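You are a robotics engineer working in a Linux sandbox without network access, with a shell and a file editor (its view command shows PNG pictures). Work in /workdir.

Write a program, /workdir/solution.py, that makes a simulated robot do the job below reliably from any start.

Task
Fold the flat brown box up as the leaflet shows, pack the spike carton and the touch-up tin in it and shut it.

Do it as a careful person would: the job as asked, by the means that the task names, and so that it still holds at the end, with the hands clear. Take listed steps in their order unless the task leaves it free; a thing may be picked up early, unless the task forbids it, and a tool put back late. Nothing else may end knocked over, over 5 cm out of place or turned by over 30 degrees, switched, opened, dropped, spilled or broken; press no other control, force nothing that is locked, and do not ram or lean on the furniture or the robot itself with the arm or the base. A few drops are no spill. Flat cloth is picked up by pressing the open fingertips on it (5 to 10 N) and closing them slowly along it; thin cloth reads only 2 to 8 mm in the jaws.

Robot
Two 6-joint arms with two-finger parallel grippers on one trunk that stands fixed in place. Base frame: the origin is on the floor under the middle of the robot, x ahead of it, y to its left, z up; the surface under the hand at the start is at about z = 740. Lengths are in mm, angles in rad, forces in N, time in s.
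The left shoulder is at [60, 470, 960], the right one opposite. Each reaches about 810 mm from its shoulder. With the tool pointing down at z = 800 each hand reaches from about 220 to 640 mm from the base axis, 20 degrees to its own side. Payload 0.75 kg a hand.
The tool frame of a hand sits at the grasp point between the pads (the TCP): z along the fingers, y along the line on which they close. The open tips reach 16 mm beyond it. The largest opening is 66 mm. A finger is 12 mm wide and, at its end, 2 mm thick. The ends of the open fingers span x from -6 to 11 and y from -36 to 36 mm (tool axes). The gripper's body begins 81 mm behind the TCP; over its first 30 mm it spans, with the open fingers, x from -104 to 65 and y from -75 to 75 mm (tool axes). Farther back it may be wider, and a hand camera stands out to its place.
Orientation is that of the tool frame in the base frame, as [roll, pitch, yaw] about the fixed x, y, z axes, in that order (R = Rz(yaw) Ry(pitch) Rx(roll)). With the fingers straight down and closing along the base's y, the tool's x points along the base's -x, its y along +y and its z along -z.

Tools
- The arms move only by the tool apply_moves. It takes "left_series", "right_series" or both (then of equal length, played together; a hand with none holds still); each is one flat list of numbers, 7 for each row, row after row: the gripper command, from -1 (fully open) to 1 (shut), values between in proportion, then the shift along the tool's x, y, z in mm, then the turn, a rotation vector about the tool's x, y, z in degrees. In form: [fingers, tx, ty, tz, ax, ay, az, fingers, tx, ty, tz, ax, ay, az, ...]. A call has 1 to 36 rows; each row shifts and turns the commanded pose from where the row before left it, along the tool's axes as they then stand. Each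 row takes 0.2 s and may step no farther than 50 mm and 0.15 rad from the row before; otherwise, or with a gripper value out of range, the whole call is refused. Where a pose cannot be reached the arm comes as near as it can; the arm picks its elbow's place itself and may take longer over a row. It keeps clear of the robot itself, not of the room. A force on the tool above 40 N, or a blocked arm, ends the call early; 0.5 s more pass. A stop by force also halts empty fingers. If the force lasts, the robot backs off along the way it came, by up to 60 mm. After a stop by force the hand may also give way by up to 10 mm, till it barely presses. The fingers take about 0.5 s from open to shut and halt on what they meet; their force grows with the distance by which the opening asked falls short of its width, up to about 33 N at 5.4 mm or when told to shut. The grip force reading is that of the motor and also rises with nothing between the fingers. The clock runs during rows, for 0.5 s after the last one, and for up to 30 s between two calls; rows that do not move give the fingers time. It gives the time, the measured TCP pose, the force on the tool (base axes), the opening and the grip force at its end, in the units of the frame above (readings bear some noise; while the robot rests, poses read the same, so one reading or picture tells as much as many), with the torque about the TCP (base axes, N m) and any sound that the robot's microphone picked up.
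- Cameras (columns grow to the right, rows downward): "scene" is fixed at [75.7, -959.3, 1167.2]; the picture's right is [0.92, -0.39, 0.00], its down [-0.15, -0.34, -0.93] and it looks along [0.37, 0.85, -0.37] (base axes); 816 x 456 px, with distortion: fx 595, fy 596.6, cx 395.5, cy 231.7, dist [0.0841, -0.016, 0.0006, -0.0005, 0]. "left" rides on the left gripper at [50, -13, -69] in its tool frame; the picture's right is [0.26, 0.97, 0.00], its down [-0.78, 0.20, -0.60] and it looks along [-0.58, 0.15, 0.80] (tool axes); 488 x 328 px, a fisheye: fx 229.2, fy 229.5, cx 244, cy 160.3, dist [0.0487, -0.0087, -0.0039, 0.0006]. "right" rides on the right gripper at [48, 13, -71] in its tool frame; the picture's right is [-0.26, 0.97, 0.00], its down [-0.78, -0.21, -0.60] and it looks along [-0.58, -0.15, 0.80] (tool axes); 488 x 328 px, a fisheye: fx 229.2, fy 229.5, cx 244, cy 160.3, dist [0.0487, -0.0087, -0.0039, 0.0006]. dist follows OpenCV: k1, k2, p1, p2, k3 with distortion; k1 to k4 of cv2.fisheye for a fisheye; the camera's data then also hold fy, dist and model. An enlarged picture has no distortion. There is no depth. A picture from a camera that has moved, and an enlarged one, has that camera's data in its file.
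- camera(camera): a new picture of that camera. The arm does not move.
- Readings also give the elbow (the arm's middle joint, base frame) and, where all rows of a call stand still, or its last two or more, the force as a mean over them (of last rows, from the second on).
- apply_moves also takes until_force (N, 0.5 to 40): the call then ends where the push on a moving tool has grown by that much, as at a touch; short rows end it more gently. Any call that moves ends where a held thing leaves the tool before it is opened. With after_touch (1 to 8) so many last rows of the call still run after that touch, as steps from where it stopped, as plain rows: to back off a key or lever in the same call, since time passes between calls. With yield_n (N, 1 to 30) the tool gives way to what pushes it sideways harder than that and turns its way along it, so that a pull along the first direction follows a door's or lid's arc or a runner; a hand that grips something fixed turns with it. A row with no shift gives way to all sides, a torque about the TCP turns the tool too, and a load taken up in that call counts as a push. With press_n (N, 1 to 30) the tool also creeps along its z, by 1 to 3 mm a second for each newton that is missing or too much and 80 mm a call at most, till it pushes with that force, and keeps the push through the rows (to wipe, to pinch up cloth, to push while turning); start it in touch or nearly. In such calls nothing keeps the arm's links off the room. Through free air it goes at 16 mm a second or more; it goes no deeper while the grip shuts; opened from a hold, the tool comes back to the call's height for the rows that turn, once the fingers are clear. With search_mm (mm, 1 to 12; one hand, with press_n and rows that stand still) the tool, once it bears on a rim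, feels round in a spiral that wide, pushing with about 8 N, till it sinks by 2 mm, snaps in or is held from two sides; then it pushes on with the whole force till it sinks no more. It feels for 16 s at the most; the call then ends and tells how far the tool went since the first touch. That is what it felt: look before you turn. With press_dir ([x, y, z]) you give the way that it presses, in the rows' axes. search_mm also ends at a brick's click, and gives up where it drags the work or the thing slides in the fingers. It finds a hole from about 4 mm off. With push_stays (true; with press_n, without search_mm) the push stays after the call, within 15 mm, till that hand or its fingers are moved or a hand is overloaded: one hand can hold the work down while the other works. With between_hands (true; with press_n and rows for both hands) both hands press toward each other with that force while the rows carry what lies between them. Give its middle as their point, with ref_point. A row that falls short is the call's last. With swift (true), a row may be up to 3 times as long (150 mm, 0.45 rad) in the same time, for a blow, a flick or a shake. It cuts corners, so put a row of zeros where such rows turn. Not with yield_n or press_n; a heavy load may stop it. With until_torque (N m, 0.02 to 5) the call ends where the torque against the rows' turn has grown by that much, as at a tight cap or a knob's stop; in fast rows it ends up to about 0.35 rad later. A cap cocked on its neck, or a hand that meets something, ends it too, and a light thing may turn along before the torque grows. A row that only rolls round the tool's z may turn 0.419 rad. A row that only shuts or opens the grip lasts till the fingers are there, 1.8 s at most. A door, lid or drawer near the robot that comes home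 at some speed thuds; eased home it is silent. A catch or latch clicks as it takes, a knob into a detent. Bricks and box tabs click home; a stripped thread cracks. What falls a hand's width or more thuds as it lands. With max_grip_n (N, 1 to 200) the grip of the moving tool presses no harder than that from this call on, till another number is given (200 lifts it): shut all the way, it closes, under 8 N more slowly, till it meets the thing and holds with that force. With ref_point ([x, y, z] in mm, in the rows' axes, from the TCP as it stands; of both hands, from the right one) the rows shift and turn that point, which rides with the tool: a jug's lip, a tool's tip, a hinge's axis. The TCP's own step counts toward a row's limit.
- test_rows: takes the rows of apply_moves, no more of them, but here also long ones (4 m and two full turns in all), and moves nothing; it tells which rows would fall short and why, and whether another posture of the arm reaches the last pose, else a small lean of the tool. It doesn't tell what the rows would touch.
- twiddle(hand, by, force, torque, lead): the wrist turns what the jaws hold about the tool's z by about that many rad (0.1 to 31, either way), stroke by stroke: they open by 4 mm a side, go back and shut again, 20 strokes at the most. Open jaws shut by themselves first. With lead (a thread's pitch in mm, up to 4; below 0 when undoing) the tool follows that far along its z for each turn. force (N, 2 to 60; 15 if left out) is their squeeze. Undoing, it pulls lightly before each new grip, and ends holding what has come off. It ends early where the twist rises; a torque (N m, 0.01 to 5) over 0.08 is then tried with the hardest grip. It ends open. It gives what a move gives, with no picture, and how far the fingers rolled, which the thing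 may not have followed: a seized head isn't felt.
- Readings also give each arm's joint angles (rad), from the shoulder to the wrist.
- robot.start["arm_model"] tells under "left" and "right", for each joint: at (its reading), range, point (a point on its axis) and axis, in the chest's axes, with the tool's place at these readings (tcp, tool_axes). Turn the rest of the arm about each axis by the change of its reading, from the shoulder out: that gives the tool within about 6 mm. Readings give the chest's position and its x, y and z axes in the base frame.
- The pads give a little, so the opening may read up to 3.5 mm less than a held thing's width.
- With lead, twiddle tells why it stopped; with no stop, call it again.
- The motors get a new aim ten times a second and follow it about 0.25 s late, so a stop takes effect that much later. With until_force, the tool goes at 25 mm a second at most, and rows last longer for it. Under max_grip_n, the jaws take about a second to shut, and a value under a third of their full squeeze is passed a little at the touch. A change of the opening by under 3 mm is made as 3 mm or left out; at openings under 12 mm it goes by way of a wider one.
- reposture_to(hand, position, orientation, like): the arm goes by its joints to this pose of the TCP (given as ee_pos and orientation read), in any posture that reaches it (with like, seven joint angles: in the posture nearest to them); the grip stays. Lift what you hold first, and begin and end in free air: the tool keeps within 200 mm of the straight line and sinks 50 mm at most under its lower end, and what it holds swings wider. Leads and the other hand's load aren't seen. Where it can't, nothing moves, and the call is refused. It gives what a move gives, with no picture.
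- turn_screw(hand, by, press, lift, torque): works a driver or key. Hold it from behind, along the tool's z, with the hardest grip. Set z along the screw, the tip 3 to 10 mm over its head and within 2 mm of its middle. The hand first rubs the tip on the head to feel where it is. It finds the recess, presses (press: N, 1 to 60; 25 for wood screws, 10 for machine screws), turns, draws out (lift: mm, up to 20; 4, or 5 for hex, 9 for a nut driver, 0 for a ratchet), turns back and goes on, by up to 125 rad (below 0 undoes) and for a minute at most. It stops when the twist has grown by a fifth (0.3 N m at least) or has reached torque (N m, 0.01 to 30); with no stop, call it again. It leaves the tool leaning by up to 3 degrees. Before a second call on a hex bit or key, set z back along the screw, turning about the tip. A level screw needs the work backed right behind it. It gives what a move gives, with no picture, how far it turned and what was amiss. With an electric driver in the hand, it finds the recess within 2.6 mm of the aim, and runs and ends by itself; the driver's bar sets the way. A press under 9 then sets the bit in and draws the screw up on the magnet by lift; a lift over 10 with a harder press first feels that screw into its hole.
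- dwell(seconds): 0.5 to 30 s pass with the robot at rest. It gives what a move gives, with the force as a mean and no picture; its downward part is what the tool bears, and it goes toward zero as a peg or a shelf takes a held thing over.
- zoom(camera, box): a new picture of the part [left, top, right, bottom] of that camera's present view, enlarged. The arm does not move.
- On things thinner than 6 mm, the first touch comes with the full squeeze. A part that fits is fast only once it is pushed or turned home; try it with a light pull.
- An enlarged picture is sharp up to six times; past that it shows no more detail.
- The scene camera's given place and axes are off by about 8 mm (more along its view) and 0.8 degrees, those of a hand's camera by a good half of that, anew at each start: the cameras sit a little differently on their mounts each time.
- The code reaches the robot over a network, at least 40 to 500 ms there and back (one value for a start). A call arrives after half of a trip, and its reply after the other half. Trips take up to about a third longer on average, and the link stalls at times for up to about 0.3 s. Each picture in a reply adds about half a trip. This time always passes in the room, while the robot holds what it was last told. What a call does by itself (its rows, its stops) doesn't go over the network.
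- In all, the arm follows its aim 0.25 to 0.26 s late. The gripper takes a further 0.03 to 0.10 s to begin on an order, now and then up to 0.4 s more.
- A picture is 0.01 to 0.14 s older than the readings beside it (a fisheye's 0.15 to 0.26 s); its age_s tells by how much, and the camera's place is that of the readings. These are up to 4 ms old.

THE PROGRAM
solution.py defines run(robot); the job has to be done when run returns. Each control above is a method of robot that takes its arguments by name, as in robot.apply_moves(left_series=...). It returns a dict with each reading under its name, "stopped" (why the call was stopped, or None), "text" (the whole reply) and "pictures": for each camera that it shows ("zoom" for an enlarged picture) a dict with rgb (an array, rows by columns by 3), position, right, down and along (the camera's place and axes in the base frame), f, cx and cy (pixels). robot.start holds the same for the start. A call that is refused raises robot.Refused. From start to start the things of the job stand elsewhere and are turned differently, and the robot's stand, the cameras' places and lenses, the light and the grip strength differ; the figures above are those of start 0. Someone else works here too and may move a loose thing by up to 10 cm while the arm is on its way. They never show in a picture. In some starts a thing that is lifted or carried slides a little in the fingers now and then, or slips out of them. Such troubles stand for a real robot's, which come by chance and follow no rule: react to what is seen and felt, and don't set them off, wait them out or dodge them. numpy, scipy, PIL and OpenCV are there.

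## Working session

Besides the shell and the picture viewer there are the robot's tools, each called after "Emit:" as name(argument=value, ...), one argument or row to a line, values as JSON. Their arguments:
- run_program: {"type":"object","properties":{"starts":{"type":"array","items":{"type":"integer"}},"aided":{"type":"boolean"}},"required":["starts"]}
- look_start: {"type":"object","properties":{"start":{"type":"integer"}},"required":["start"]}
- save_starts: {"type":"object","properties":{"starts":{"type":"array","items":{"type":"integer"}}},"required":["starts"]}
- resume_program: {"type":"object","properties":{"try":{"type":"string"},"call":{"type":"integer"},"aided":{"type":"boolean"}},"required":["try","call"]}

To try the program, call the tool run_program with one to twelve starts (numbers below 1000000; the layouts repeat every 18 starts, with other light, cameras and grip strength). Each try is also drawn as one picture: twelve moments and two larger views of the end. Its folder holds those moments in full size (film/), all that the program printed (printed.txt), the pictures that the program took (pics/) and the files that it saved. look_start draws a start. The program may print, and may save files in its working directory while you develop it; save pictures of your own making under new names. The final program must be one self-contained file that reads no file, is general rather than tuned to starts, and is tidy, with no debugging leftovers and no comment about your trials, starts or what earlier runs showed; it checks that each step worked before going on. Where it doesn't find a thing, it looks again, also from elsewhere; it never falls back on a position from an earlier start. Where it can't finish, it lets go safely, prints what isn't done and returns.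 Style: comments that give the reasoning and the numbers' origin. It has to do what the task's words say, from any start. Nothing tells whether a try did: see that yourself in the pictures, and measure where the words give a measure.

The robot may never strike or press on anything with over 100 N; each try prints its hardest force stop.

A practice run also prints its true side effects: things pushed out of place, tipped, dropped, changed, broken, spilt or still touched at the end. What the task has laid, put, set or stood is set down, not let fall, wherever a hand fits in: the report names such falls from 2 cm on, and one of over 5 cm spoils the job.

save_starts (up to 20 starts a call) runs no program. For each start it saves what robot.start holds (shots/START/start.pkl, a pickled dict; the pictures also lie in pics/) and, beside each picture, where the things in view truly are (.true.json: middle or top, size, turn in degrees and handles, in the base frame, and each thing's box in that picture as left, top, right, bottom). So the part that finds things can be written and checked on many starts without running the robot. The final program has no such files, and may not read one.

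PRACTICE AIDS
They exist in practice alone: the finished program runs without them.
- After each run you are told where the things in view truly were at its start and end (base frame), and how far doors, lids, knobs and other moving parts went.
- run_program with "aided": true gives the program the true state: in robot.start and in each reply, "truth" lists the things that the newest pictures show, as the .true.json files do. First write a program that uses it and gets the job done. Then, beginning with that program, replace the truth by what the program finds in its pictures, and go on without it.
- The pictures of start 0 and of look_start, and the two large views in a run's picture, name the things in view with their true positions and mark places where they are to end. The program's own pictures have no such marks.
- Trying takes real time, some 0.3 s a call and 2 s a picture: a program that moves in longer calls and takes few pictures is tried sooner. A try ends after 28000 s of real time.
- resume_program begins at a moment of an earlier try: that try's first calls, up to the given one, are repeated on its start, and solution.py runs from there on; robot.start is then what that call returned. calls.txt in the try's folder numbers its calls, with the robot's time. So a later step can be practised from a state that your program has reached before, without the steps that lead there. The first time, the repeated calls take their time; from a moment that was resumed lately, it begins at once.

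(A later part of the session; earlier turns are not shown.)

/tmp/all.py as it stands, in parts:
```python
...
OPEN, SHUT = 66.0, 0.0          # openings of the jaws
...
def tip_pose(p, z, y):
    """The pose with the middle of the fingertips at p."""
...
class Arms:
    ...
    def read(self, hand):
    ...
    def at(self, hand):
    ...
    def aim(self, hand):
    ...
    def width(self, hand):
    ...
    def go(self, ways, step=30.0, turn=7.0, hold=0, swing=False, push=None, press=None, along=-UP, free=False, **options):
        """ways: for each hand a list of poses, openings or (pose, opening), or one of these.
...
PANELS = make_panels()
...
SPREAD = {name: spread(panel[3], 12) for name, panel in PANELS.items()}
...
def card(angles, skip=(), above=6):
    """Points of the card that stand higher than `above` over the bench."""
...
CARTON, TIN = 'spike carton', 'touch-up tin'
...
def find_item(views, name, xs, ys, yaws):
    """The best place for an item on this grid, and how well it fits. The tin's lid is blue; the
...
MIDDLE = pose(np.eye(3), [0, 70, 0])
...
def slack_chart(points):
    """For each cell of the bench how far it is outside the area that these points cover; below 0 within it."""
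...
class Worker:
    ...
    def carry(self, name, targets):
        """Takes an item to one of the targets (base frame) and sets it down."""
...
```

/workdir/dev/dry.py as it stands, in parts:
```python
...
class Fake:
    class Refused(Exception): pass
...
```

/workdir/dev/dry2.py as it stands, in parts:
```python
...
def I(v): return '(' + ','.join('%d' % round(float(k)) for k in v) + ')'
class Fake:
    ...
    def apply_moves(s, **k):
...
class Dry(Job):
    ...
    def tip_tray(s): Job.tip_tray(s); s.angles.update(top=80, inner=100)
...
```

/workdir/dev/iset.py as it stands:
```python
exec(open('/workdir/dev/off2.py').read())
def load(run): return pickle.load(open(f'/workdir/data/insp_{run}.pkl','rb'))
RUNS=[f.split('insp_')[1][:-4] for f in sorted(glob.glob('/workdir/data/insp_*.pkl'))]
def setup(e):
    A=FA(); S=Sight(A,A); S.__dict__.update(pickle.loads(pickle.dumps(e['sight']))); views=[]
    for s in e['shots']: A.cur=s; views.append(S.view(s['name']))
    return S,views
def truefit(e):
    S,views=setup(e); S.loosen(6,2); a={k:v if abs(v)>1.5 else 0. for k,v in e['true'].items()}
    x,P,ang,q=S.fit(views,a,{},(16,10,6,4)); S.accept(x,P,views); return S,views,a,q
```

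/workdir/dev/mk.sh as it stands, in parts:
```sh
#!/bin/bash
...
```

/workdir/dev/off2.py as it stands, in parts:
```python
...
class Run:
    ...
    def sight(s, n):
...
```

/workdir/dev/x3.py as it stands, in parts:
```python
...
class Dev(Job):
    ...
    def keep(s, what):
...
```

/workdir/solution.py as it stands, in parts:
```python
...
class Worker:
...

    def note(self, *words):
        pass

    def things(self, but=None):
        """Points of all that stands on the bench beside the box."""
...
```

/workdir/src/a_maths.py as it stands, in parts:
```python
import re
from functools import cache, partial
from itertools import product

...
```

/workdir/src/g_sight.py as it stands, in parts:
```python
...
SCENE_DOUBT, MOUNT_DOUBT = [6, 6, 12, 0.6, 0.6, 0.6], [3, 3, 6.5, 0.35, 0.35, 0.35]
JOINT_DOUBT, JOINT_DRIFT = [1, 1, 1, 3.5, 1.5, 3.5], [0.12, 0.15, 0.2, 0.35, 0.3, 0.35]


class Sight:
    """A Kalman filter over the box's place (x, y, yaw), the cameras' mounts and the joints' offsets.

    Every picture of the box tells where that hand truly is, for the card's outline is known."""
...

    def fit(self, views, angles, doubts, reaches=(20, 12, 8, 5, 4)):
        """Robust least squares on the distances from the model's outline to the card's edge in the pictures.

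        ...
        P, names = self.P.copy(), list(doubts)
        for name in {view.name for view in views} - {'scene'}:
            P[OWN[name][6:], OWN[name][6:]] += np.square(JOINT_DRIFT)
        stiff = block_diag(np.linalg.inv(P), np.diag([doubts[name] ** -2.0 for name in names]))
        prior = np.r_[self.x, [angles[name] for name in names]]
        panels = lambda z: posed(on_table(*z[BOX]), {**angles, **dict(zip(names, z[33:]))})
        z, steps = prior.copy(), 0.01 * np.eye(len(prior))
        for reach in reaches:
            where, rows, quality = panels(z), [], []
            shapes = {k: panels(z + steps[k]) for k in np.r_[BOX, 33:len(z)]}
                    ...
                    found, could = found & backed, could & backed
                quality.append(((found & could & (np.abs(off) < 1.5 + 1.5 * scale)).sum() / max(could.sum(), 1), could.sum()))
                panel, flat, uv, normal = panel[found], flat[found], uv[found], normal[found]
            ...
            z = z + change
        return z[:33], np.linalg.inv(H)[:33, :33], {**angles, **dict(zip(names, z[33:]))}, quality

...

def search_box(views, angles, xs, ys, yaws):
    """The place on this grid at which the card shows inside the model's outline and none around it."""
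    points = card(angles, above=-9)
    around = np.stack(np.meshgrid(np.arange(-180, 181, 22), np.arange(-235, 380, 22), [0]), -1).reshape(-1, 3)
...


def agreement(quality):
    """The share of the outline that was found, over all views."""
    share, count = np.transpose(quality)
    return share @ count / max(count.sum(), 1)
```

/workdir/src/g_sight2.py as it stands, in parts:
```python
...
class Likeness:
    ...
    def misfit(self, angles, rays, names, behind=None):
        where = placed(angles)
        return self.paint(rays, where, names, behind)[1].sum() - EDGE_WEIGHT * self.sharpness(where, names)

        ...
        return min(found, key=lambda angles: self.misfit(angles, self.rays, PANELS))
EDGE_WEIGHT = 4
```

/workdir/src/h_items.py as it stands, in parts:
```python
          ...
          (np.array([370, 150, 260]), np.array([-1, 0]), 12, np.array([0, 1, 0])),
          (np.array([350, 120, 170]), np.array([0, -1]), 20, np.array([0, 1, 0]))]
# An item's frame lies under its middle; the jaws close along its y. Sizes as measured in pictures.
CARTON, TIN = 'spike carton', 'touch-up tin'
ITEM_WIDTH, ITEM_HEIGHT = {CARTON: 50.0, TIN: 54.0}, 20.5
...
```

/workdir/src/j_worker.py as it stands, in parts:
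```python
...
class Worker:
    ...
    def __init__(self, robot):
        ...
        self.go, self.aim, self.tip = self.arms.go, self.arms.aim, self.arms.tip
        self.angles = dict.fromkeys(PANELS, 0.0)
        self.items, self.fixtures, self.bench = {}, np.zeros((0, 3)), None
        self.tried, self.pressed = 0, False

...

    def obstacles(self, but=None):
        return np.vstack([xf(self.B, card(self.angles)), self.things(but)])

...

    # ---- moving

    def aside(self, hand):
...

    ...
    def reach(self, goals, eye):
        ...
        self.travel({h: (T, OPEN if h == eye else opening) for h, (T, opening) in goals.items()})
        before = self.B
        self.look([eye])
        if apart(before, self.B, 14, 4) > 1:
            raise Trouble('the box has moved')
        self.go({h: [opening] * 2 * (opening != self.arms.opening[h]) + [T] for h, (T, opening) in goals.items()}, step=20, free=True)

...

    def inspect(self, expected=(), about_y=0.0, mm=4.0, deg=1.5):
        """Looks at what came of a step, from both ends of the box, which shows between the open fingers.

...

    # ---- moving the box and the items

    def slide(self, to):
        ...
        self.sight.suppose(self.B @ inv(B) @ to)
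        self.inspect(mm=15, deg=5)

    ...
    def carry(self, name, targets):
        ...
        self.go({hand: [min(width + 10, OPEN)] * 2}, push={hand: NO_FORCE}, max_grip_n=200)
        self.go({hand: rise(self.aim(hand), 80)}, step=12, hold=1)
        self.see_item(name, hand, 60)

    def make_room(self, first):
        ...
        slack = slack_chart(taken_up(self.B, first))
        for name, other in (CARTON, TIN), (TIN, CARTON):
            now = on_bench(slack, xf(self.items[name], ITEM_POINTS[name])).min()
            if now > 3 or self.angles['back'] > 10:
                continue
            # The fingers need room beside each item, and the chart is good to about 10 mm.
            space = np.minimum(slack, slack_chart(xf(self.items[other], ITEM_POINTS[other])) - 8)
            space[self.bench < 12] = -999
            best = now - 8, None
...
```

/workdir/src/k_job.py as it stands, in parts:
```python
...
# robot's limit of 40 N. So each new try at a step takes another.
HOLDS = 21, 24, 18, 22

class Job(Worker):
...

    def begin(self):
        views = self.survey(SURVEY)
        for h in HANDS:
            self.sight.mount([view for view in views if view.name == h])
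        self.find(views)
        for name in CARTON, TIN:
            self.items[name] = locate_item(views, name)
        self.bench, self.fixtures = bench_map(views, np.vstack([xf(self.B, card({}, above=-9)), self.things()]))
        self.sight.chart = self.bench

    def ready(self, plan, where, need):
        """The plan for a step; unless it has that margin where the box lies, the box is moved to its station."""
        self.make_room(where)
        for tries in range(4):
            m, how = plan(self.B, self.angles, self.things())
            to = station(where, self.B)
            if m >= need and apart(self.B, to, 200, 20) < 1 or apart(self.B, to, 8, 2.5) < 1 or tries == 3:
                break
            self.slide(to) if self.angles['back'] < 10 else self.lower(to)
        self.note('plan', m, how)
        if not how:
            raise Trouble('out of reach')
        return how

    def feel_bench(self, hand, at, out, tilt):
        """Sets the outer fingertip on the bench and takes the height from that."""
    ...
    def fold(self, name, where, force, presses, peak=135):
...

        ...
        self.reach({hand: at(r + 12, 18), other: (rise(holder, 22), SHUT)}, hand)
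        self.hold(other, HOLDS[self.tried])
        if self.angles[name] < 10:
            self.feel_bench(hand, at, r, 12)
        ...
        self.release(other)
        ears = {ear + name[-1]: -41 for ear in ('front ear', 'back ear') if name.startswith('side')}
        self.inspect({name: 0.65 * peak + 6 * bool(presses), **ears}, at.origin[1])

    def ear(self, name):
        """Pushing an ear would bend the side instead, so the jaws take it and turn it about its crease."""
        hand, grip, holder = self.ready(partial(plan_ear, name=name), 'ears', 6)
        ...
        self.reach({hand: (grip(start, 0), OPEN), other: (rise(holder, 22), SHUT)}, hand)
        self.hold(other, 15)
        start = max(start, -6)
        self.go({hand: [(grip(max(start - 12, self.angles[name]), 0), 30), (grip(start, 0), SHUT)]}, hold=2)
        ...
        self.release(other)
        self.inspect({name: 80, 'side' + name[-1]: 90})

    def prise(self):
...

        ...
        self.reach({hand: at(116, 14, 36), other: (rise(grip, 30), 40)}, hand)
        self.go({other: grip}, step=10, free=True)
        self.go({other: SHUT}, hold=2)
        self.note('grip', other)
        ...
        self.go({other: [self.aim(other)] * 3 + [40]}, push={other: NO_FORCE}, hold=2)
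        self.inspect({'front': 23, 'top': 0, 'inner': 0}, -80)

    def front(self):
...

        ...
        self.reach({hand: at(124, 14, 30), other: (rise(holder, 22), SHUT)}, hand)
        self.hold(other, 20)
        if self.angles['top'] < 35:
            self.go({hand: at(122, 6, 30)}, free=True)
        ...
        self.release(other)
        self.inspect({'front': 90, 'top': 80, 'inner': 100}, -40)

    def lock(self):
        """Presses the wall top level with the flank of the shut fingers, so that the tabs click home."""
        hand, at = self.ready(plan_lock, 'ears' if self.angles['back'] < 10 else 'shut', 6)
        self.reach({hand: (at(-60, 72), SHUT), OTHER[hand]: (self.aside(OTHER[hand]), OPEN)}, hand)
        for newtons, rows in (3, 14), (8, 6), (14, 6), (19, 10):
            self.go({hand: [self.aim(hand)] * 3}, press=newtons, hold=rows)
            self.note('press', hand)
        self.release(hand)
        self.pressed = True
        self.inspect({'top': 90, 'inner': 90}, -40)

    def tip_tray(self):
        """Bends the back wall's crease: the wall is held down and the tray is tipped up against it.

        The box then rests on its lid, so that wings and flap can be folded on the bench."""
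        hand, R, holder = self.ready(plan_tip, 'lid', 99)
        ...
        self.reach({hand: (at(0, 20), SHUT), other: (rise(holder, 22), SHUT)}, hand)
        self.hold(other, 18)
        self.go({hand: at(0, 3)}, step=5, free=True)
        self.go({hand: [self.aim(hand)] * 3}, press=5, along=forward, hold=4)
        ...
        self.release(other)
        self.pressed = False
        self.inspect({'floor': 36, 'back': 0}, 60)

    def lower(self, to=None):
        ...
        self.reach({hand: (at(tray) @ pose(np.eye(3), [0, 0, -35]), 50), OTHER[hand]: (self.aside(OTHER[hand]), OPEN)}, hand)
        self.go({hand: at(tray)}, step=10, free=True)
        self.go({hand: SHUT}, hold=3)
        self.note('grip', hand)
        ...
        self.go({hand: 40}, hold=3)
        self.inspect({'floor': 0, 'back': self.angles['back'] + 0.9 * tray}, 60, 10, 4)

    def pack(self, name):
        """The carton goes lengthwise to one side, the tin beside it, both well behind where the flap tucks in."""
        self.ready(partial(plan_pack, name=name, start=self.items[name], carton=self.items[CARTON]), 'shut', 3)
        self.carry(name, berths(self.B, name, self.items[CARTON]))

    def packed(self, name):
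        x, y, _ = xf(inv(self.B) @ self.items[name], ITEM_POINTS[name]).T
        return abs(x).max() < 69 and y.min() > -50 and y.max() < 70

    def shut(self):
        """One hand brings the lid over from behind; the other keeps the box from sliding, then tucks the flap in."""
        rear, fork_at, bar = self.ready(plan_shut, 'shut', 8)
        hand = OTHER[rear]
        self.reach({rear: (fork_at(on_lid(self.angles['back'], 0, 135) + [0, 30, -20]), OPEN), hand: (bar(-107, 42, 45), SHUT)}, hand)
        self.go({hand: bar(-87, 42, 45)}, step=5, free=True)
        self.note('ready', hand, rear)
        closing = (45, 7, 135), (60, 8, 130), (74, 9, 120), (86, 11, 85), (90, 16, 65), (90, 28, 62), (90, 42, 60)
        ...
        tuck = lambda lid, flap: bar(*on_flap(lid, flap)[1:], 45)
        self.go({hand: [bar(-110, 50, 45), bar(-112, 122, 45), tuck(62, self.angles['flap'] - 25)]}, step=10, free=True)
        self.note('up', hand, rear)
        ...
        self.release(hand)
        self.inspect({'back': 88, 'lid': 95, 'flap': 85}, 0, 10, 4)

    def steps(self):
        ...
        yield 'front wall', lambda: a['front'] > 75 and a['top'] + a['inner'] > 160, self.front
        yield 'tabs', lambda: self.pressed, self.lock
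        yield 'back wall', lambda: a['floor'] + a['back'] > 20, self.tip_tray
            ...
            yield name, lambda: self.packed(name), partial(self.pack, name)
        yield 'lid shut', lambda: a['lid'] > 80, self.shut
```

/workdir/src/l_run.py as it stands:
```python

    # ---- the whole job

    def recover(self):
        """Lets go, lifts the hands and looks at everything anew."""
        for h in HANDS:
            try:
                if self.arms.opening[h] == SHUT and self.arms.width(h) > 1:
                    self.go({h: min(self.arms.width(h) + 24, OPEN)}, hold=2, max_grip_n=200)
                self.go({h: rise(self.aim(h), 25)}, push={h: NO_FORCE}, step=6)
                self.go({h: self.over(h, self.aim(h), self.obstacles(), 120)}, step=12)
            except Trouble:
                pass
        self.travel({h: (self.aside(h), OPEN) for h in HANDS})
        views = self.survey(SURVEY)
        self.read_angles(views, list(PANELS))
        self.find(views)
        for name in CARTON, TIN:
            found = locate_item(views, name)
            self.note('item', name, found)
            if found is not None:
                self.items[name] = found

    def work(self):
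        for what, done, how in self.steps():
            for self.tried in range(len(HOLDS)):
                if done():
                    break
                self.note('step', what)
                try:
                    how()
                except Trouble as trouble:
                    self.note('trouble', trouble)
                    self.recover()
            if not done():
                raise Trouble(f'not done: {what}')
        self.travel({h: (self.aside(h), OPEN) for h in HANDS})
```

```bash
cd /workdir; cat dev/off2.py dev/mkset.py; ls runs/083_start12; tail -c 1500 runs/083_start12/printed.txt
```

```text
"""Offline access to a run's shots with the saved filter state: load(run) -> shots; mkview(shot, state)"""
import sys, glob, pickle, time, json
sys.path.insert(0, '/workdir/dev')
from mont import mont
SRC = ''.join(open(f).read() for f in sorted(glob.glob('/workdir/src/[a-z]_*.py'))); open('/tmp/all.py', 'w').write(SRC)
exec(compile(SRC, '/tmp/all.py', 'exec'))
np.set_printoptions(precision=1, suppress=True, linewidth=200)
def I(v): return '(' + ','.join('%d' % round(float(k)) for k in v) + ')'
class FA:
    def __init__(s): s.frame = np.eye(4); s.offset = {h: np.zeros(6) for h in HANDS}; s.cur = None
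    def read(s, h): r = s.cur['read']; return pose(Rotation.from_euler('xyz', r[h + '_orientation']).as_matrix(), r[h + '_ee_pos'])
    def camera(s, camera): return {'pictures': {camera: s.cur['picture']}}
class Run:
    def __init__(s, run):
        s.dir = (glob.glob(f'/workdir/runs/{run}') or sorted(glob.glob(f'/workdir/runs/{run}_*')))[-1]; s.shots = pickle.load(open(s.dir + '/shots.pkl', 'rb')); s.states = pickle.load(open(s.dir + '/states.pkl', 'rb'))
    def sight(s, n):
        k = max([k for k in s.states if k < n] or [min(s.states)]); st = s.states[k]; A = FA(); S = Sight(A, A)
        S.__dict__.update(pickle.loads(pickle.dumps(st['sight']))); return S, st
    def view(s, shot, S=None):
        S = S or s.sight(shot['n'])[0]; S.arms.cur = shot; return S.view(shot['name'])
"""mkset.py RUN...: inspection triples with filter state and truth -> data/insp_RUN.pkl"""
exec(open('/workdir/dev/off2.py').read())
import os; os.makedirs('/workdir/data',exist_ok=True)
for d in sorted(sum((glob.glob(f'/workdir/runs/{r}') or glob.glob(f'/workdir/runs/{r}_start*') for r in sys.argv[1:]),[])):
    name=d.split('/')[-1]; R=Run(name); out=[]; sh=R.shots; rec=pickle.load(open(d+'/rec.pkl','rb'))
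    for i in range(len(sh)-2):
        tri=sh[i:i+3]
        if [s['name'] for s in tri]!=['left','right','scene'] or tri[2]['n']-tri[0]['n']!=2: continue
        if i>=2 and sh[i-1]['name']=='right' and tri[0]['n']-sh[i-1]['n']<=2: continue
        S,st=R.sight(tri[0]['n']); e=[e for e in rec if e['n']<tri[0]['n']][-1]
        S.x[BOX]=place_of(e['frame'])
        for h in HANDS: S.x[OWN[h][6:]]=e['offset'][h]
        out.append(dict(run=name,n=tri[2]['n'],what=st['what'],shots=[{k:s[k] for k in ('name','picture','read')} for s in tri],sight={k:v for k,v in S.__dict__.items() if k not in('robot','arms')},
                        true=tri[2]['angles'],place=tri[2]['place'],before=st['job']['angles'],items=st['job']['items']))
    if out: pickle.dump(out,open(f'/workdir/data/insp_{name}.pkl','wb'))
    print(name,len(out),end='; ')
calls.txt
film
film.png
log.txt
pics
printed.txt
rec.pkl
shots.pkl
solution.py
states.pkl
```

```bash
cd /workdir; cat > dev/ev_items.py <<'E'
exec(open('/workdir/dev/iset.py').read())
part=int(sys.argv[1]); out=[]
for run in RUNS[part::2]:
    D=load(run); sh={s['n']:s for s in pickle.load(open(f'/workdir/runs/{run}/shots.pkl','rb'))}
    for e in D[::2]+D[-2:-1]:
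        e['true']={**dict.fromkeys(PANELS,0.),**e['true']}
        S,views,a,q=truefit(e); T=sh[e['n']]['T']
        for name in CARTON,TIN:
            if name not in T: continue
            p=np.array(T[name].get('centre',T[name].get('top'))); t=time.time()
            xs,ys=(v+np.arange(-112,113,4.0) for v in p[:2])
            x,y,yaw=find_item(views,name,xs,ys,range(0,360,10))[1]; fine=np.arange(-6,6.1,1.0)
            sc,pl=find_item(views,name,x+fine,y+fine,yaw+1.5*fine)
            out.append((run,e['n'],e['what'],name,p,np.array(pl),sc,time.time()-t))
pickle.dump(out,open(f'/tmp/evi{part}.pkl','wb'))
E
export OMP_NUM_THREADS=1 OPENBLAS_NUM_THREADS=1; python3 dev/ev_items.py 0 & (sleep 1; python3 dev/ev_items.py 1); wait
python3 - <<'E'
import pickle,numpy as np
O=sum((pickle.load(open(f'/tmp/evi{p}.pkl','rb')) for p in (0,1)),[])
for name in 'spike carton','touch-up tin':
    o=[k for k in O if k[3]==name]; err=np.array([np.linalg.norm(k[4][:2]-k[5][:2]) for k in o]); sc=np.array([k[6] for k in o])
    print(name,len(o),'t %.2f'%np.mean([k[7] for k in o]),'good',(err<20).sum(),'score pct',np.round(np.percentile(sc[err<20],[0,5,25,50,100]),2),'err pct',np.round(np.percentile(err[err<20],[50,90,100])))
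    for k,e in zip(o,err):
        if e>=20 and k[6]>0.25: print('  ',k[:3],np.round(k[4]),np.round(k[5]),'%.2f'%k[6])
E
```

```text
spike carton 179 t 0.09 good 168 score pct [0.02 0.39 0.69 0.77 0.85] err pct [ 6. 11. 17.]
   ('083_start17', 428, 'wing-') [577. 162. 750.] [595. 153. 347.] 0.57
touch-up tin 179 t 0.04 good 167 score pct [0.27 0.48 0.76 0.87 0.95] err pct [ 7. 13. 17.]
```

```bash
cd /workdir; cat dev/ed.py; cp -r src /tmp/src_083b; python3 - <<'E'
exec(open('dev/ed.py').read())
import os; os.chdir('/workdir')
def S(f,a,b):
    s=open('src/'+f).read(); assert s.count(a)==1,(f,a,s.count(a)); open('src/'+f,'w').write(s.replace(a,b))
def C(f,a,z,b):
    s=open('src/'+f).read(); i=s.index(a); j=s.index(z,i) if z else len(s); open('src/'+f,'w').write(s[:i]+b+s[j:])
S('a_maths.py','import re\n','import re\nfrom collections import namedtuple\n')
# ---- sight
S('g_sight.py','''JOINT_DOUBT, JOINT_DRIFT = [1, 1, 1, 3.5, 1.5, 3.5], [0.12, 0.15, 0.2, 0.35, 0.3, 0.35]
''','''JOINT_DOUBT, JOINT_DRIFT = [1, 1, 1, 3.5, 1.5, 3.5], [0.12, 0.15, 0.2, 0.35, 0.3, 0.35]
# How far from the model's outline edges are sought in each round of a fit, in pixels.
NEAR, FAR = (16, 10, 6, 4), (34, 24, 16, 10, 6, 4)
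# The share of the outline that was found, of how many points that could show; the state, its covariance; the fold angles.
Fit = namedtuple('Fit', 'share count x P angles')
''')
C('g_sight.py','    def fit(self','        for name in {view.name','''    def fit(self, views, angles, reaches=NEAR, start=None):
        """Robust least squares on the distances from the model's outline to the card's edge in the pictures.

        The angles of bent creases are fitted too, by a few degrees."""
        P, names = self.P.copy(), [name for name in PANELS if abs(angles[name]) > 2]
''')
S('g_sight.py',"np.diag([doubts[name] ** -2.0 for name in names]))","np.eye(len(names)) / 3.0 ** 2)")
S('g_sight.py',"z, steps = prior.copy(), 0.01 * np.eye(len(prior))","z, steps = np.r_[self.x if start is None else start, prior[33:]], 0.01 * np.eye(len(prior))")
S('g_sight.py',"where, rows, quality = panels(z), [], []","where, rows, hits, count = panels(z), [], 0, 0")
S('g_sight.py',"quality.append(((found & could & (np.abs(off) < 1.5 + 1.5 * scale)).sum() / max(could.sum(), 1), could.sum()))",
  "hits, count = hits + (found & could & (np.abs(off) < 1.5 + 1.5 * scale)).sum(), count + could.sum()")
C('g_sight.py',"        return z[:33], np","\n\ndef search_box",'''        return Fit(hits / max(count, 1), count, z[:33], np.linalg.inv(H)[:33, :33], {**angles, **dict(zip(names, z[33:]))})

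    def placed(self, views, x):
        """The views, with their cameras where this state has them."""
        for view in views:
            view.T = self.camera(view, x)
        return views

    def accept(self, fit, views):
        self.x, self.P = fit.x, fit.P
        self.arms.frame, self.arms.offset = on_table(*fit.x[BOX]), {h: fit.x[OWN[h][6:]] for h in HANDS}
        self.placed(views, fit.x)
''')
C('g_sight.py',"\n\ndef agreement",None,'')
S('g_sight2.py','EDGE_WEIGHT = 4\n','')
S('g_sight2.py',"""        where = placed(angles)
        return self.paint(rays, where, names, behind)[1].sum() - EDGE_WEIGHT * self""",'''        """A point of a cut edge, one every 6 mm, weighs as much as the four rays that pass near it."""
        where = placed(angles)
        return self.paint(rays, where, names, behind)[1].sum() - 4 * self''')
# ---- worker
f='j_worker.py'
S(f,"""        self.angles = dict.fromkeys(PANELS, 0.0)
""","""        self.angles, self.expected = dict.fromkeys(PANELS, 0.0), {}     # as last seen; as the step under way should leave them
""")
S(f,"self.tried, self.pressed = 0, False","self.tried, self.pressed, self.laid = 0, False, None")
C(f,"    def obstacles(self","    # ---- moving\n",'''    def guesses(self):
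        """How the box may stand: as the step under way should leave it, or as it was.

        Once the back wall's crease is bent, it may also have rocked from its floor onto its lid, or back."""
        guesses = [{**self.angles, **self.expected}] * bool(self.expected) + [dict(self.angles)]
        return guesses + [{**a, 'floor': a['back'], 'back': a['floor']} for a in guesses if 10 < a['floor'] + a['back'] < 60]

    def obstacles(self, but=None):
        return np.vstack([xf(self.B, card(angles)) for angles in (self.angles, self.guesses()[0])] + [self.things(but)])

    # ---- looking

    def survey(self, shift):
        """Both hands look from high above the bench, and so does the scene camera."""
        views, points = [], self.obstacles() + 25 * UP
        for tip, toward, tilt, closing in SURVEY:
            goals = {}
            for h, flip in zip(HANDS, np.array([[1, 1, 1], [1, -1, 1]])):
                T = tip_pose((tip + shift) * flip + TABLE * UP, lean(toward * flip[:2], tilt), closing * flip[[1, 0, 2]])
                goals[h] = self.over(h, inv(self.B) @ T, points, 250), OPEN
            self.go(goals, swing=True, step=40, hold=1)
            views += [self.sight.view(h) for h in HANDS]
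        return views + [self.sight.view('scene')]

    def best_fit(self, views, starts):
        """The best fit of the box near any of these (angles, place)."""
        fits = []
        for angles, place in starts:
            grid = [value + np.arange(-3, 4) * step for value, step in zip(place, (10, 10, 3))]
            self.sight.expect(search_box(self.sight.placed(views, self.sight.x), angles, *grid), 20, 5)
            fits.append(self.sight.fit(views, angles, FAR))
        return max(fits, key=lambda fit: fit.share)

    def find_items(self, views):
        """Searches the whole bench. An item that does not show keeps its last place, but only as one to keep clear of."""
        found = {name: locate_item(views, name) for name in (CARTON, TIN)}
        self.note('items', *found.values())
        self.items.update({name: T for name, T in found.items() if T is not None})

    def glance(self, hand):
        """One picture brings the box's place and that hand's errors up to date."""
        views = [self.sight.view(hand)]
        self.sight.loosen(1, 0.3)
        fit = self.sight.fit(views, self.angles)
        self.note('look', hand, fit)
        if fit.count > 20 and fit.share < 0.72 or apart(self.B, on_table(*fit.x[BOX]), 14, 4) > 1:
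            raise Trouble('the box is not where it was')
        self.sight.accept(fit, views)

    def measure(self, views, reaches):
        """Finds the box's place and the angles in doubt; all angles, if those don't explain the pictures.

        A right model has 0.85 of its outline found or more, one that is 20 mm off about half."""
        guesses = self.guesses()
        fit = max((self.sight.fit(views, angles, reaches) for angles in guesses), key=lambda fit: fit.share)

        def reading(names):
            likeness = Likeness(self.sight.placed(views, fit.x), on_table(*fit.x[BOX]), self.bench)
            return self.sight.fit(views, likeness.best_angles(guesses, names), start=fit.x)

        unsure = {name for guess in guesses for name in PANELS if name in self.expected or guess[name] != self.angles[name]}
        if unsure:
            fit = reading(unsure)
        if fit.share < 0.8:
            self.note('look', 'first', fit)
            fit = max(fit, reading(PANELS), key=lambda each: each.share - 0.15 * (each is not fit))
        self.note('look', 'all', fit)
        if fit.share < 0.7 or fit.count < 100:
            raise Trouble('the box is not where it was')
        self.sight.accept(fit, views)
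        self.angles.update({name: angle * (abs(angle) > 2.5) for name, angle in fit.angles.items()})
        self.expected = {}

    def inspect(self, mm=4.0, deg=1.5):
        """Looks at what came of a step, from both ends of the box, which shows between the open fingers.

        mm, deg: how far the box may be from where it is thought to be."""
        where = placed(self.guesses()[0])
        middle = np.mean([xf(where[name], SPREAD[name]).mean(0) for name in self.expected or ['floor']], 0)
        x, y = np.clip(xf(self.B, [0, middle[1], 0])[:2], (350, -110), (420, 110))
        points, goals = self.obstacles(), {}
        for hand, side in zip(HANDS, (1, -1)):
            T = inv(self.B) @ tip_pose([x, y + 165 * side, TABLE + 160], -UP, [side, 0, 0])
            goals[hand] = self.over(hand, T, points, 130), OPEN
        self.travel(goals, 25)
        views = [self.sight.view(name) for name in (*HANDS, 'scene')]
        self.sight.loosen(mm, deg)
        self.measure(views, FAR if mm > 8 else NEAR)
        # From here an item's place is good to about 15 mm only, which tells if someone has moved it.
        for name, T in self.items.items():
            found = locate_item(views, name, T[:3, 3], 112)
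            if found is not None and np.linalg.norm((found - T)[:2, 3]) > 22:
                self.note('moved', name, found)
                self.items[name] = found

''')
C(f,"        before = self.B\n        self.look([eye])","        self.go({h: [opening] * 2","        self.glance(eye)\n")
C(f,"    def inspect(self, expected=()","    # ---- moving the box","")
S(f,"self.inspect(mm=15, deg=5)","self.inspect(15, 5)")
S(f,"""        self.go({hand: rise(self.aim(hand), 80)}, step=12, hold=1)
""","""        self.laid = name
        self.go({hand: rise(self.aim(hand), 80)}, step=12, hold=1)
""")
C(f,"        for name, other in (CARTON, TIN), (TIN","            if now > 3","""        for name in self.items:
            now = on_bench(slack, xf(self.items[name], ITEM_POINTS[name])).min()
""")
S(f,"""            space = np.minimum(slack, slack_chart(xf(self.items[other], ITEM_POINTS[other])) - 8)
""","""            others = [slack_chart(xf(T, ITEM_POINTS[other])) - 8 for other, T in self.items.items() if other != name]
            space = np.min([slack] + others, 0)
""")
S('h_items.py',"""np.array([0, -1]), 20, np.array([0, 1, 0]))]
""","""np.array([0, -1]), 20, np.array([0, 1, 0]))]
SHIFTS = (0, 0, 0), (50, 15, -10), (-45, 45, 0)     # of these places, to look again from elsewhere
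""")
# ---- job
f='k_job.py'
C(f,"    def begin(self)","    def ready(",'''    def begin(self):
        """Finds the flat blank, the items and the free bench. End for end the blank looks much alike, so both ways are fitted."""
        for shift in SHIFTS:
            views = self.survey(shift)
            if self.bench is None:
                for h in HANDS:
                    self.sight.mount([view for view in views if view.name == h])
                grid = np.arange(260, 620, 25), np.arange(-350, 251, 25), np.arange(0, 360, 12)
                place = search_box(views[:4] + views[-1:], self.angles, *grid)
                other_way = place_of(on_table(*place) @ MIDDLE @ on_table(0, 0, 180) @ inv(MIDDLE))
                fit = self.best_fit(views, [(self.angles, place), (self.angles, other_way)])
                self.note('look', 'survey', fit)
                if fit.share < 0.65:
                    continue
                self.sight.accept(fit, views)
            self.find_items(views)
            if self.bench is None:
                self.bench, self.fixtures = bench_map(views, np.vstack([xf(self.B, card({}, above=-9)), self.things()]))
                self.sight.chart = self.bench
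            if len(self.items) == 2:
                break
        if self.bench is None:
            raise Trouble('the flat box is not to be seen')

''')
S(f,"""        self.hold(other, HOLDS[self.tried])
""","""        ears = {ear + name[-1]: -41 for ear in ('front ear', 'back ear') if name.startswith('side')}
        self.expected = {name: 0.65 * peak + 6 * bool(presses), **ears}
        self.hold(other, HOLDS[self.tried])
""")
C(f,"""        ears = {ear + name[-1]: -41 for ear in ('front ear', 'back ear') if name.startswith('side')}
        self.inspect({name""","\n    def ear(","        self.inspect()\n")
S(f,"        self.hold(other, 15)\n","        self.expected = {name: 80, 'side' + name[-1]: 90}\n        self.hold(other, 15)\n")
S(f,"self.inspect({name: 80, 'side' + name[-1]: 90})","self.inspect()")
S(f,"        self.go({other: grip}, step=10, free=True)\n","        self.expected = {'front': 23, 'top': 0, 'inner': 0}\n        self.go({other: grip}, step=10, free=True)\n")
S(f,"self.inspect({'front': 23, 'top': 0, 'inner': 0}, -80)","self.inspect()")
S(f,"        self.hold(other, 20)\n","        self.expected = {'front': 90, 'top': 80, 'inner': 100, 'front ear+': 90, 'front ear-': 90}\n        self.hold(other, 20)\n")
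S(f,"self.inspect({'front': 90, 'top': 80, 'inner': 100}, -40)","self.inspect()")
S(f,'''so that the tabs click home."""
''','''so that the tabs click home.

        If that brings no click, the inner wall is rolled down once more."""
        if self.tried == 2 and not self.clicked():
            self.front()
''')
S(f,"""        self.pressed = True
        self.inspect({'top': 90, 'inner': 90}, -40)
""","""        self.pressed = True
        self.angles.update(dict.fromkeys(('front', 'top', 'inner', 'front ear+', 'front ear-'), 90))
        self.inspect()

    def clicked(self):
        return self.arms.heard.count('click') >= 2
""")
S(f,"        self.hold(other, 18)\n","        self.expected, self.pressed = {'floor': 36, 'back': 0}, False\n        self.hold(other, 18)\n")
S(f,"        self.pressed = False\n        self.inspect({'floor': 36, 'back': 0}, 60)","        self.inspect()")
S(f,"        self.go({hand: at(tray)}, step=10, free=True)\n","        self.expected = {'floor': 0, 'back': self.angles['back'] + 0.9 * tray}\n        self.go({hand: at(tray)}, step=10, free=True)\n")
S(f,"self.inspect({'floor': 0, 'back': self.angles['back'] + 0.9 * tray}, 60, 10, 4)","self.inspect(10, 4)")
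S(f,'''where the flap tucks in."""
''','''where the flap tucks in."""
        if name not in self.items:
            raise Trouble(f'the {name} is not to be seen')
''')
C(f,"    def packed(self","\n    def shut",'''    def packed(self, name):
        """An item that has slipped out of the fingers and fallen into the box is laid down properly, if it can be taken."""
        if name not in self.items or self.laid != name and self.tried < 3:
            return False
        x, y, _ = xf(inv(self.B) @ self.items[name], ITEM_POINTS[name]).T
        return abs(x).max() < 79 and y.min() > -55 and y.max() < 80
''')
S(f,"        self.go({hand: bar(-87, 42, 45)}, step=5, free=True)\n","        self.expected = {'back': 88, 'lid': 95, 'flap': 85}\n        self.go({hand: bar(-87, 42, 45)}, step=5, free=True)\n")
S(f,"tuck(62, self.angles['flap'] - 25)","tuck(62, min(self.angles['flap'], 65) - 25)")
S(f,"self.inspect({'back': 88, 'lid': 95, 'flap': 85}, 0, 10, 4)","self.inspect(10, 4)")
S(f,"yield 'tabs', lambda: self.pressed, self.lock","yield 'tabs', lambda: self.pressed and (self.clicked() or self.tried > 3), self.lock")
S(f,"lambda: a['lid'] > 80, self.shut","lambda: a['back'] + a['lid'] > 175 and a['flap'] > 45, self.shut")
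S(f,"HOLDS = 21, 24, 18, 22","HOLDS = 21, 24, 18, 22, 20, 24")
open('src/l_run.py','w').write('''
    # ---- the whole job

    def let_go(self):
        """Sets down what is carried, opens the jaws on any card and lifts the hands."""
        for h in HANDS:
            try:
                if self.arms.opening[h] == SHUT and self.arms.width(h) > 1:
                    for newtons in (6, 4) * (self.arms.width(h) > 40):
                        self.go({h: self.aim(h)}, press=newtons, hold=30)
                    self.go({h: min(self.arms.width(h) + 24, OPEN)}, push={h: NO_FORCE}, hold=2, max_grip_n=200)
                self.go({h: rise(self.aim(h), 25)}, push={h: NO_FORCE}, step=6, max_grip_n=200)
                self.go({h: self.over(h, self.aim(h), self.obstacles(), 120)}, step=12)
            except Trouble as trouble:
                self.note('stuck', trouble)

    def stand_clear(self):
        self.let_go()
        self.travel({h: (self.aside(h), OPEN) for h in HANDS})

    def recover(self):
        """Finds the box and the items anew, up to 150 mm from where the box was, and reads how it stands."""
        last = place_of(self.B)
        grid = [value + np.arange(-6, 7) * step for value, step in zip(last, (25, 25, 10))]
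        for k in range(len(SHIFTS)):
            try:
                self.stand_clear()
                views = self.survey(SHIFTS[(self.tried + k) % len(SHIFTS)])
                self.find_items(views)
                starts = [(angles, place) for angles in self.guesses() for place in (last, search_box(views, angles, *grid))]
                fit = self.best_fit(views, starts)
                self.note('look', 'survey', fit)
                self.sight.suppose(on_table(*fit.x[BOX]))
                return self.inspect(10, 4)
            except Trouble as trouble:
                self.note('lost', trouble)
        raise Trouble('the box is not to be seen')

    def achieve(self, done, how):
        """Tries a step till it is seen to be done."""
        why = 'it did not come out right'
        for self.tried in range(len(HOLDS)):
            if done():
                return
            self.note('step', how)
            try:
                how()
            except Trouble as trouble:
                self.note('trouble', trouble)
                why = trouble
                self.recover()
        if not done():
            raise Trouble(why)

    def work(self):
        """Does the job, and says what is left if it can't."""
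        what, steps = 'finding the box', self.steps()
        try:
            self.begin()
            for what, done, how in steps:
                self.achieve(done, how)
            print('The box is packed and shut' + ('.' if self.clicked() else ', but its tabs were not heard to click.'))
        except Trouble as trouble:
            print(f'Stopped: {trouble}. Not done:', ', '.join([what] + [step[0] for step in steps]))
        try:
            self.stand_clear()
        except Trouble as trouble:
            print(f'The hands could not be drawn back: {trouble}')


def run(robot):
    Job(robot).work()
''')
E
grep -n "agreement\|\.look(" -r src
```

```text
def sub(f, a, b, n=1):
    s=open('/workdir/src/'+f).read(); assert s.count(a)>=1, (f,a); open('/workdir/src/'+f,'w').write(s.replace(a,b) if n==0 else s.replace(a,b,n))
def cut(f, a, z, b):
    s=open('/workdir/src/'+f).read(); i=s.index(a); j=len(s) if z is None else s.index(z,i); open('/workdir/src/'+f,'w').write(s[:i]+b+s[j:])
```

```bash
cd /workdir; cat > dev/ed.py <<'E'
def S(f,a,b):
    f=f if '/' in f else '/workdir/src/'+f; s=open(f).read(); assert s.count(a)==1,(f,a,s.count(a)); open(f,'w').write(s.replace(a,b))
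def C(f,a,z,b):
    f=f if '/' in f else '/workdir/src/'+f; s=open(f).read(); i=s.index(a); j=s.index(z,i) if z else len(s); open(f,'w').write(s[:i]+b+s[j:])
E
python3 - <<'E'
exec(open('/workdir/dev/ed.py').read())
C('k_job.py',"    def packed(self","\n    def shut",'''    def packed(self, name):
        """An item that has slipped and fallen into the box, or lies near a wall, is laid anew if it can be taken."""
        strict = self.tried < 3
        if name not in self.items or strict and self.laid != name:
            return False
        x, y, _ = xf(inv(self.B) @ self.items[name], ITEM_POINTS[name]).T
        return max(abs(x).max() - 71, abs(y - 10).max() - 60) < (0 if strict else 18)
''')
S('l_run.py',"""                self.sight.suppose(on_table(*fit.x[BOX]))
                return self.inspect(10, 4)
""","""                if fit.share > 0.5:
                    self.sight.suppose(on_table(*fit.x[BOX]))
                    return self.inspect(10, 4)
""")
S('c_motion.py',"""            series, played = {h + '_series': [] for h in commands[0]}, []
""","""            series, played, before = {h + '_series': [] for h in commands[0]}, [], dict(self.sent)
""")
S('c_motion.py',"""            self.reply = self.robot.apply_moves(**series, **options)
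""","""            try:
                self.reply = self.robot.apply_moves(**series, **options)
            except self.robot.Refused as refusal:
                self.rest()
                self.sent = before
                raise Trouble(refusal) from refusal
""")
f='/workdir/dev/x3.py'
S(f,"            if on: yield step","            if on: s.what = step[0]; yield step")
S(f,"        if what == 'step': s.keep(w[0]); log('\\n%d ==== %s  t=%.0f real=%.0f' % (s.spy.n, w[0],","        if what == 'step': s.keep(s.what); log('\\n%d ==== %s  t=%.0f real=%.0f' % (s.spy.n, s.what,")
S(f,"cams, q, x, ang = w; p","cams, q = w; x, ang = q.x, q.angles; p")
S(f,"txt = '%s %s' % (''.join(c[0] for c in cams), ','.join('%.2f/%d' % k for k in q))","txt = '%s %.2f/%d' % (cams, q.share, q.count)")
S(f,"            if a: txt += ''.join(","            if cams != 'left' and cams != 'right': txt += ' [' + ' '.join('%s=%d' % (SHORT[k], round(v)) for k, v in ang.items() if k in s.expected or abs(v - s.angles[k]) > 5) + ']'\n            if a: txt += ''.join(")
C(f,"    def read_angles",None,'''    def begin(s):
        if not CFG['resume']:
            Job.begin(s); log('begin', I(place_of(s.B)), {k[-3:]: I(place_of(T)) for k, T in s.items.items()}, '|', s.status())
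        if CFG.get('hook'): CFG['hook'](s)
def run(robot):
    spy = Spy(robot); J = Dev(spy); spy.job = J
    import builtins; globals()['print'] = lambda *a, **k: builtins.print(*a, **k) if k else log('RESULT', *a)
    try: J.work(); log('DONE', J.status())
    except Stop: pass
    except Exception: log(traceback.format_exc()[-1200:])
    spy.n in J.states or J.keep('end'); log('end n=%d t=%.0f real=%.0f' % (spy.n, J.arms.reply['t'], time.time() - J.t0))
    pickle.dump(J.states, open('states.pkl', 'wb')); spy.save()
''')
S('/workdir/dev/z_dev.py',"        s.robot, s.start, s.T,","        s.Refused = robot.Refused\n        s.robot, s.start, s.T,")
S('/workdir/dev/sum.sh',"^DONE","^RESULT|lost|stuck|moved")
E
grep -n "go\b.*method\|not in ('spy'" dev/x3.py | head -3
cat > dev/final.sh <<'E'
#!/bin/bash
# final.sh: the clean program -> solution.py
cd /workdir; python3 - <<'P'
import glob,re
s=''.join(open(f).read() for f in sorted(glob.glob('src/[a-z]_*.py')))
s=s.replace("    def note(self, *words):\n        pass\n\n","")
s=re.sub(r"except Trouble as trouble:\n( +)self\.note\([^\n]*\n(?!\1)",r"except Trouble:\n\1pass\n",s)
s=re.sub(r"(?m)^ +self\.note\(.*\n","",s)
assert 'note(' not in s
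open('solution.py','w').write(s)
P
python3 -m py_compile solution.py; wc solution.py
E
chmod +x dev/final.sh; dev/final.sh; python3 -m pyflakes solution.py 2>&1 | head; cat dev/dry2.py | head -70
```

```text
16:            job={k: v for k, v in s.__dict__.items() if k not in ('spy', 'shown', 'states', 't0', 'arms', 'sight', 'go', 'aim', 'tip', 'first')}))
  1930  14297 104783 solution.py
python3.13: No module named pyflakes
"""Dry run of the whole job with a perfect robot: planner margins and python errors. dry2.py START [v]"""
import sys, glob, pickle, time, json, traceback
for f_ in sorted(glob.glob('/workdir/src/[a-z]_*.py')): pass
exec(compile(''.join(open(f).read() for f in sorted(glob.glob('/workdir/src/[a-z]_*.py'))), '/tmp/all.py', 'exec'))
open('/tmp/all.py','w').write(''.join(open(f).read() for f in sorted(glob.glob('/workdir/src/[a-z]_*.py'))))
def I(v): return '(' + ','.join('%d' % round(float(k)) for k in v) + ')'
class Fake:
    def __init__(s, st): s.start = st; s.r = dict(st); s.n = 0; s.rows = 0
    def apply_moves(s, **k):
        s.n += 1; s.rows += len(k.get('left_series') or k['right_series']) // 7
        r = dict(s.r, text='', stopped=None)
        for h in HANDS:
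            T = s.J.arms.goal[h]
            if k.get('press_n') == 2 and h + '_series' in k: T = rise(T, TABLE + 4 - tip_of(T)[2])
            r[h + '_ee_pos'] = T[:3, 3]; r[h + '_orientation'] = Rotation.from_matrix(T[:3, :3]).as_euler('xyz')
            r[h + '_gripper_width'] = s.J.held if s.J.held and s.J.arms.opening[h] == 0 else s.J.arms.opening[h]
        s.r = r; return r
class Dry(Job):
    held = 0; out = []; worst = 99
    def look(s, *a, **k): pass
    def see_item(s, name, hand, within): s.held = ITEM_WIDTH[name] - 1; return 0
    def note(s, what, *w):
        if what == 'plan' and V and w[1]: s.out.append(str([k if isinstance(k, str) else (I(k.origin), k.side) if isinstance(k, Across) else I(tip_of(k)) + I(100 * k[:3, 2]) if isinstance(k, np.ndarray) and k.shape == (4, 4) else '' for k in w[1]]))
        if what == 'step':
            if s.worst < 3: s.out.append('EASE%.0f' % s.worst)
            s.worst = 99; s.out.append('\n  ' + w[0] + ':' if V else '| ' + w[0] + ':')
        elif what == 'travel' and w[0] < 5: s.out.append('TRAVEL%.0f' % w[0])
        elif what == 'plan': s.out.append('%.0f' % w[0])
        elif what == 'slide': s.out.append('slide%.0f%s' % (w[0], '' if len(w) == 4 else '(1)'))
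        elif what == 'park': s.out.append('park %s %.0f' % (w[0][-3:], w[1]))
        elif what == 'carry': s.out.append('carry%.0f%s%s' % (w[1], w[2][0], I(w[3])))
        elif what == 'trouble': s.out.append('TROUBLE %s' % w[0]); raise SystemExit(' '.join(s.out))
    def fold(s, name, *a, **k):
        Job.fold(s, name, *a, **k); s.angles[name] = 62 if name == 'flap' else 93 if 'side' in name else 100
        if 'side' in name: s.angles.update({e + name[-1]: -45 for e in ('front ear', 'back ear')})
    def ear(s, name): Job.ear(s, name); s.angles[name] = 80
    def prise(s): Job.prise(s); s.angles.update(front=22)
    def front(s): Job.front(s); s.angles.update(front=90, top=80, inner=100)
    def lock(s): Job.lock(s); s.angles.update(top=95, inner=85)
    def tip_tray(s): Job.tip_tray(s); s.angles.update(top=80, inner=100)
V = len(sys.argv) > 2; BM = pickle.load(open('/workdir/dev/benches.pkl', 'rb'))
for i in map(int, sys.argv[1].split(',')):
    st = pickle.load(open(f'/workdir/shots/{i}/start.pkl', 'rb')); T = {}
    for f in glob.glob(f'/workdir/shots/{i}/pics/*.true.json'): T.update({t['name']: t for t in json.load(open(f))['things']})
    R = Fake(st); J = R.J = Dry(R); J.out = []; t = time.time()
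    send = J.arms.send
    def spy(commands, pressing, options, send=send, J=J):
        for row in commands:
            for h, (P, _) in row.items(): J.worst = min(J.worst, ease(h, P))
        send(commands, pressing, options)
    J.arms.send = spy
    b = T['flat brown box']; J.sight.suppose(on_table(*b['centre'][:2], b['yaw']))
    J.items = {n: on_table(*T[n]['centre'][:2], T[n]['yaw']) for n in (CARTON, TIN)}
    x, y = np.meshgrid(BENCH_X, BENCH_Y, indexing='ij'); end = {13: 180, 17: 190, 8: 190}.get(i, 330)
    end = max(end, max(P[1, 3] for P in J.items.values()) + 45)
    free = (x > 215) & (x < 660) & (y < end) & ((y > -390) | (x < 480)) & (y > -520)
    J.bench = np.float32(5 * distance_transform_edt(np.pad(free, 1))[1:-1, 1:-1])
    if i % 18 in BM: J.bench, J.fixtures = BM[i % 18]
    try: J.work()
    except SystemExit: pass
    except Exception: print(traceback.format_exc()[-400:])
    print(i, ' '.join(J.out), '\n   calls', R.n, 'rows', R.rows, 'cpu %.0f' % (time.time() - t), flush=True)
```

```bash
cd /workdir; python3 - <<'E'
exec(open('/workdir/dev/ed.py').read())
f='/workdir/dev/dry2.py'
S(f,"    def look(s, *a, **k): pass\n","""    def glance(s, hand): pass
    def begin(s): pass
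    def clicked(s): return True
    def measure(s, *a): s.angles.update(s.expected); s.expected = {}
    def steps(s):
        for step in Job.steps(s): s.what = step[0]; yield step
""")
S(f,"s.out.append('\\n  ' + w[0] + ':' if V else '| ' + w[0] + ':')","s.out.append('\\n  ' + s.what + ':' if V else '| ' + s.what + ':')")
S(f,"class Fake:\n","locate_item = lambda *a: None\nSight.view = lambda s, name: None\nclass Fake:\n    class Refused(Exception): pass\n")
S(f,"if k.get('press_n') == 2 and","if k.get('press_n') == 3 and s.J.held and")
S(f,"    def tip_tray(s)","    def carry(s, *a): Job.carry(s, *a); s.held = 0\n    def tip_tray(s)")
E
cat dev/dry.sh; dev/dry.sh 3 16
```

```text
#!/bin/bash
cd /workdir; python3 dev/dry2.py $1 > /tmp/d1.txt 2>&1 & python3 dev/dry2.py $2 > /tmp/d2.txt 2>&1; wait; cat /tmp/d1.txt /tmp/d2.txt | sed -E 's/back ear/be/g; s/front ear/fe/g; s/ side//g; s/spike //; s/touch-up //; s/front bent/prise/; s/ \| /|/g' | tr '\n' ' ' | sed -E 's/ +calls ([0-9]+) rows [0-9]+ cpu ([0-9]+) / n\1 cpu\2\n/g'
The box is packed and shut. 3|near: park tin 20 carry24l(345,305,0) 17|far: slide19 13|be+: 20|be-: 23|fe+: 9|fe-: slide20 18|prise: 35|front wall: 14|tabs: 30|back wall: slide20 23|wing+: 8|wing-: 11|flap: 22|lid up:|tabs again: 34|carton: 12 carry12l(374,3,-90)|tin: 19 carry19l(435,3,0)|lid shut: 32 n375 cpu11
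The box is packed and shut. 16|near: park ton 16 carry21r(340,-345,-180) park tin 18 carry23l(575,200,0) slide13 17|far: slide20 13|be-: 9|be+: slide20 29|fe-: 18|fe+: 18|prise: 35|front wall: 14|tabs: 30|back wall: slide20 23|wing-: 8|wing+: 11|flap: 22|lid up:|tabs again: 34|carton: 14 carry14r(374,-3,90)|tin: 14 carry14l(435,-3,180)|lid shut: 32 n399 cpu12
```

```bash
cd /workdir; dev/mk.sh ""
```

```text
(no output)
```

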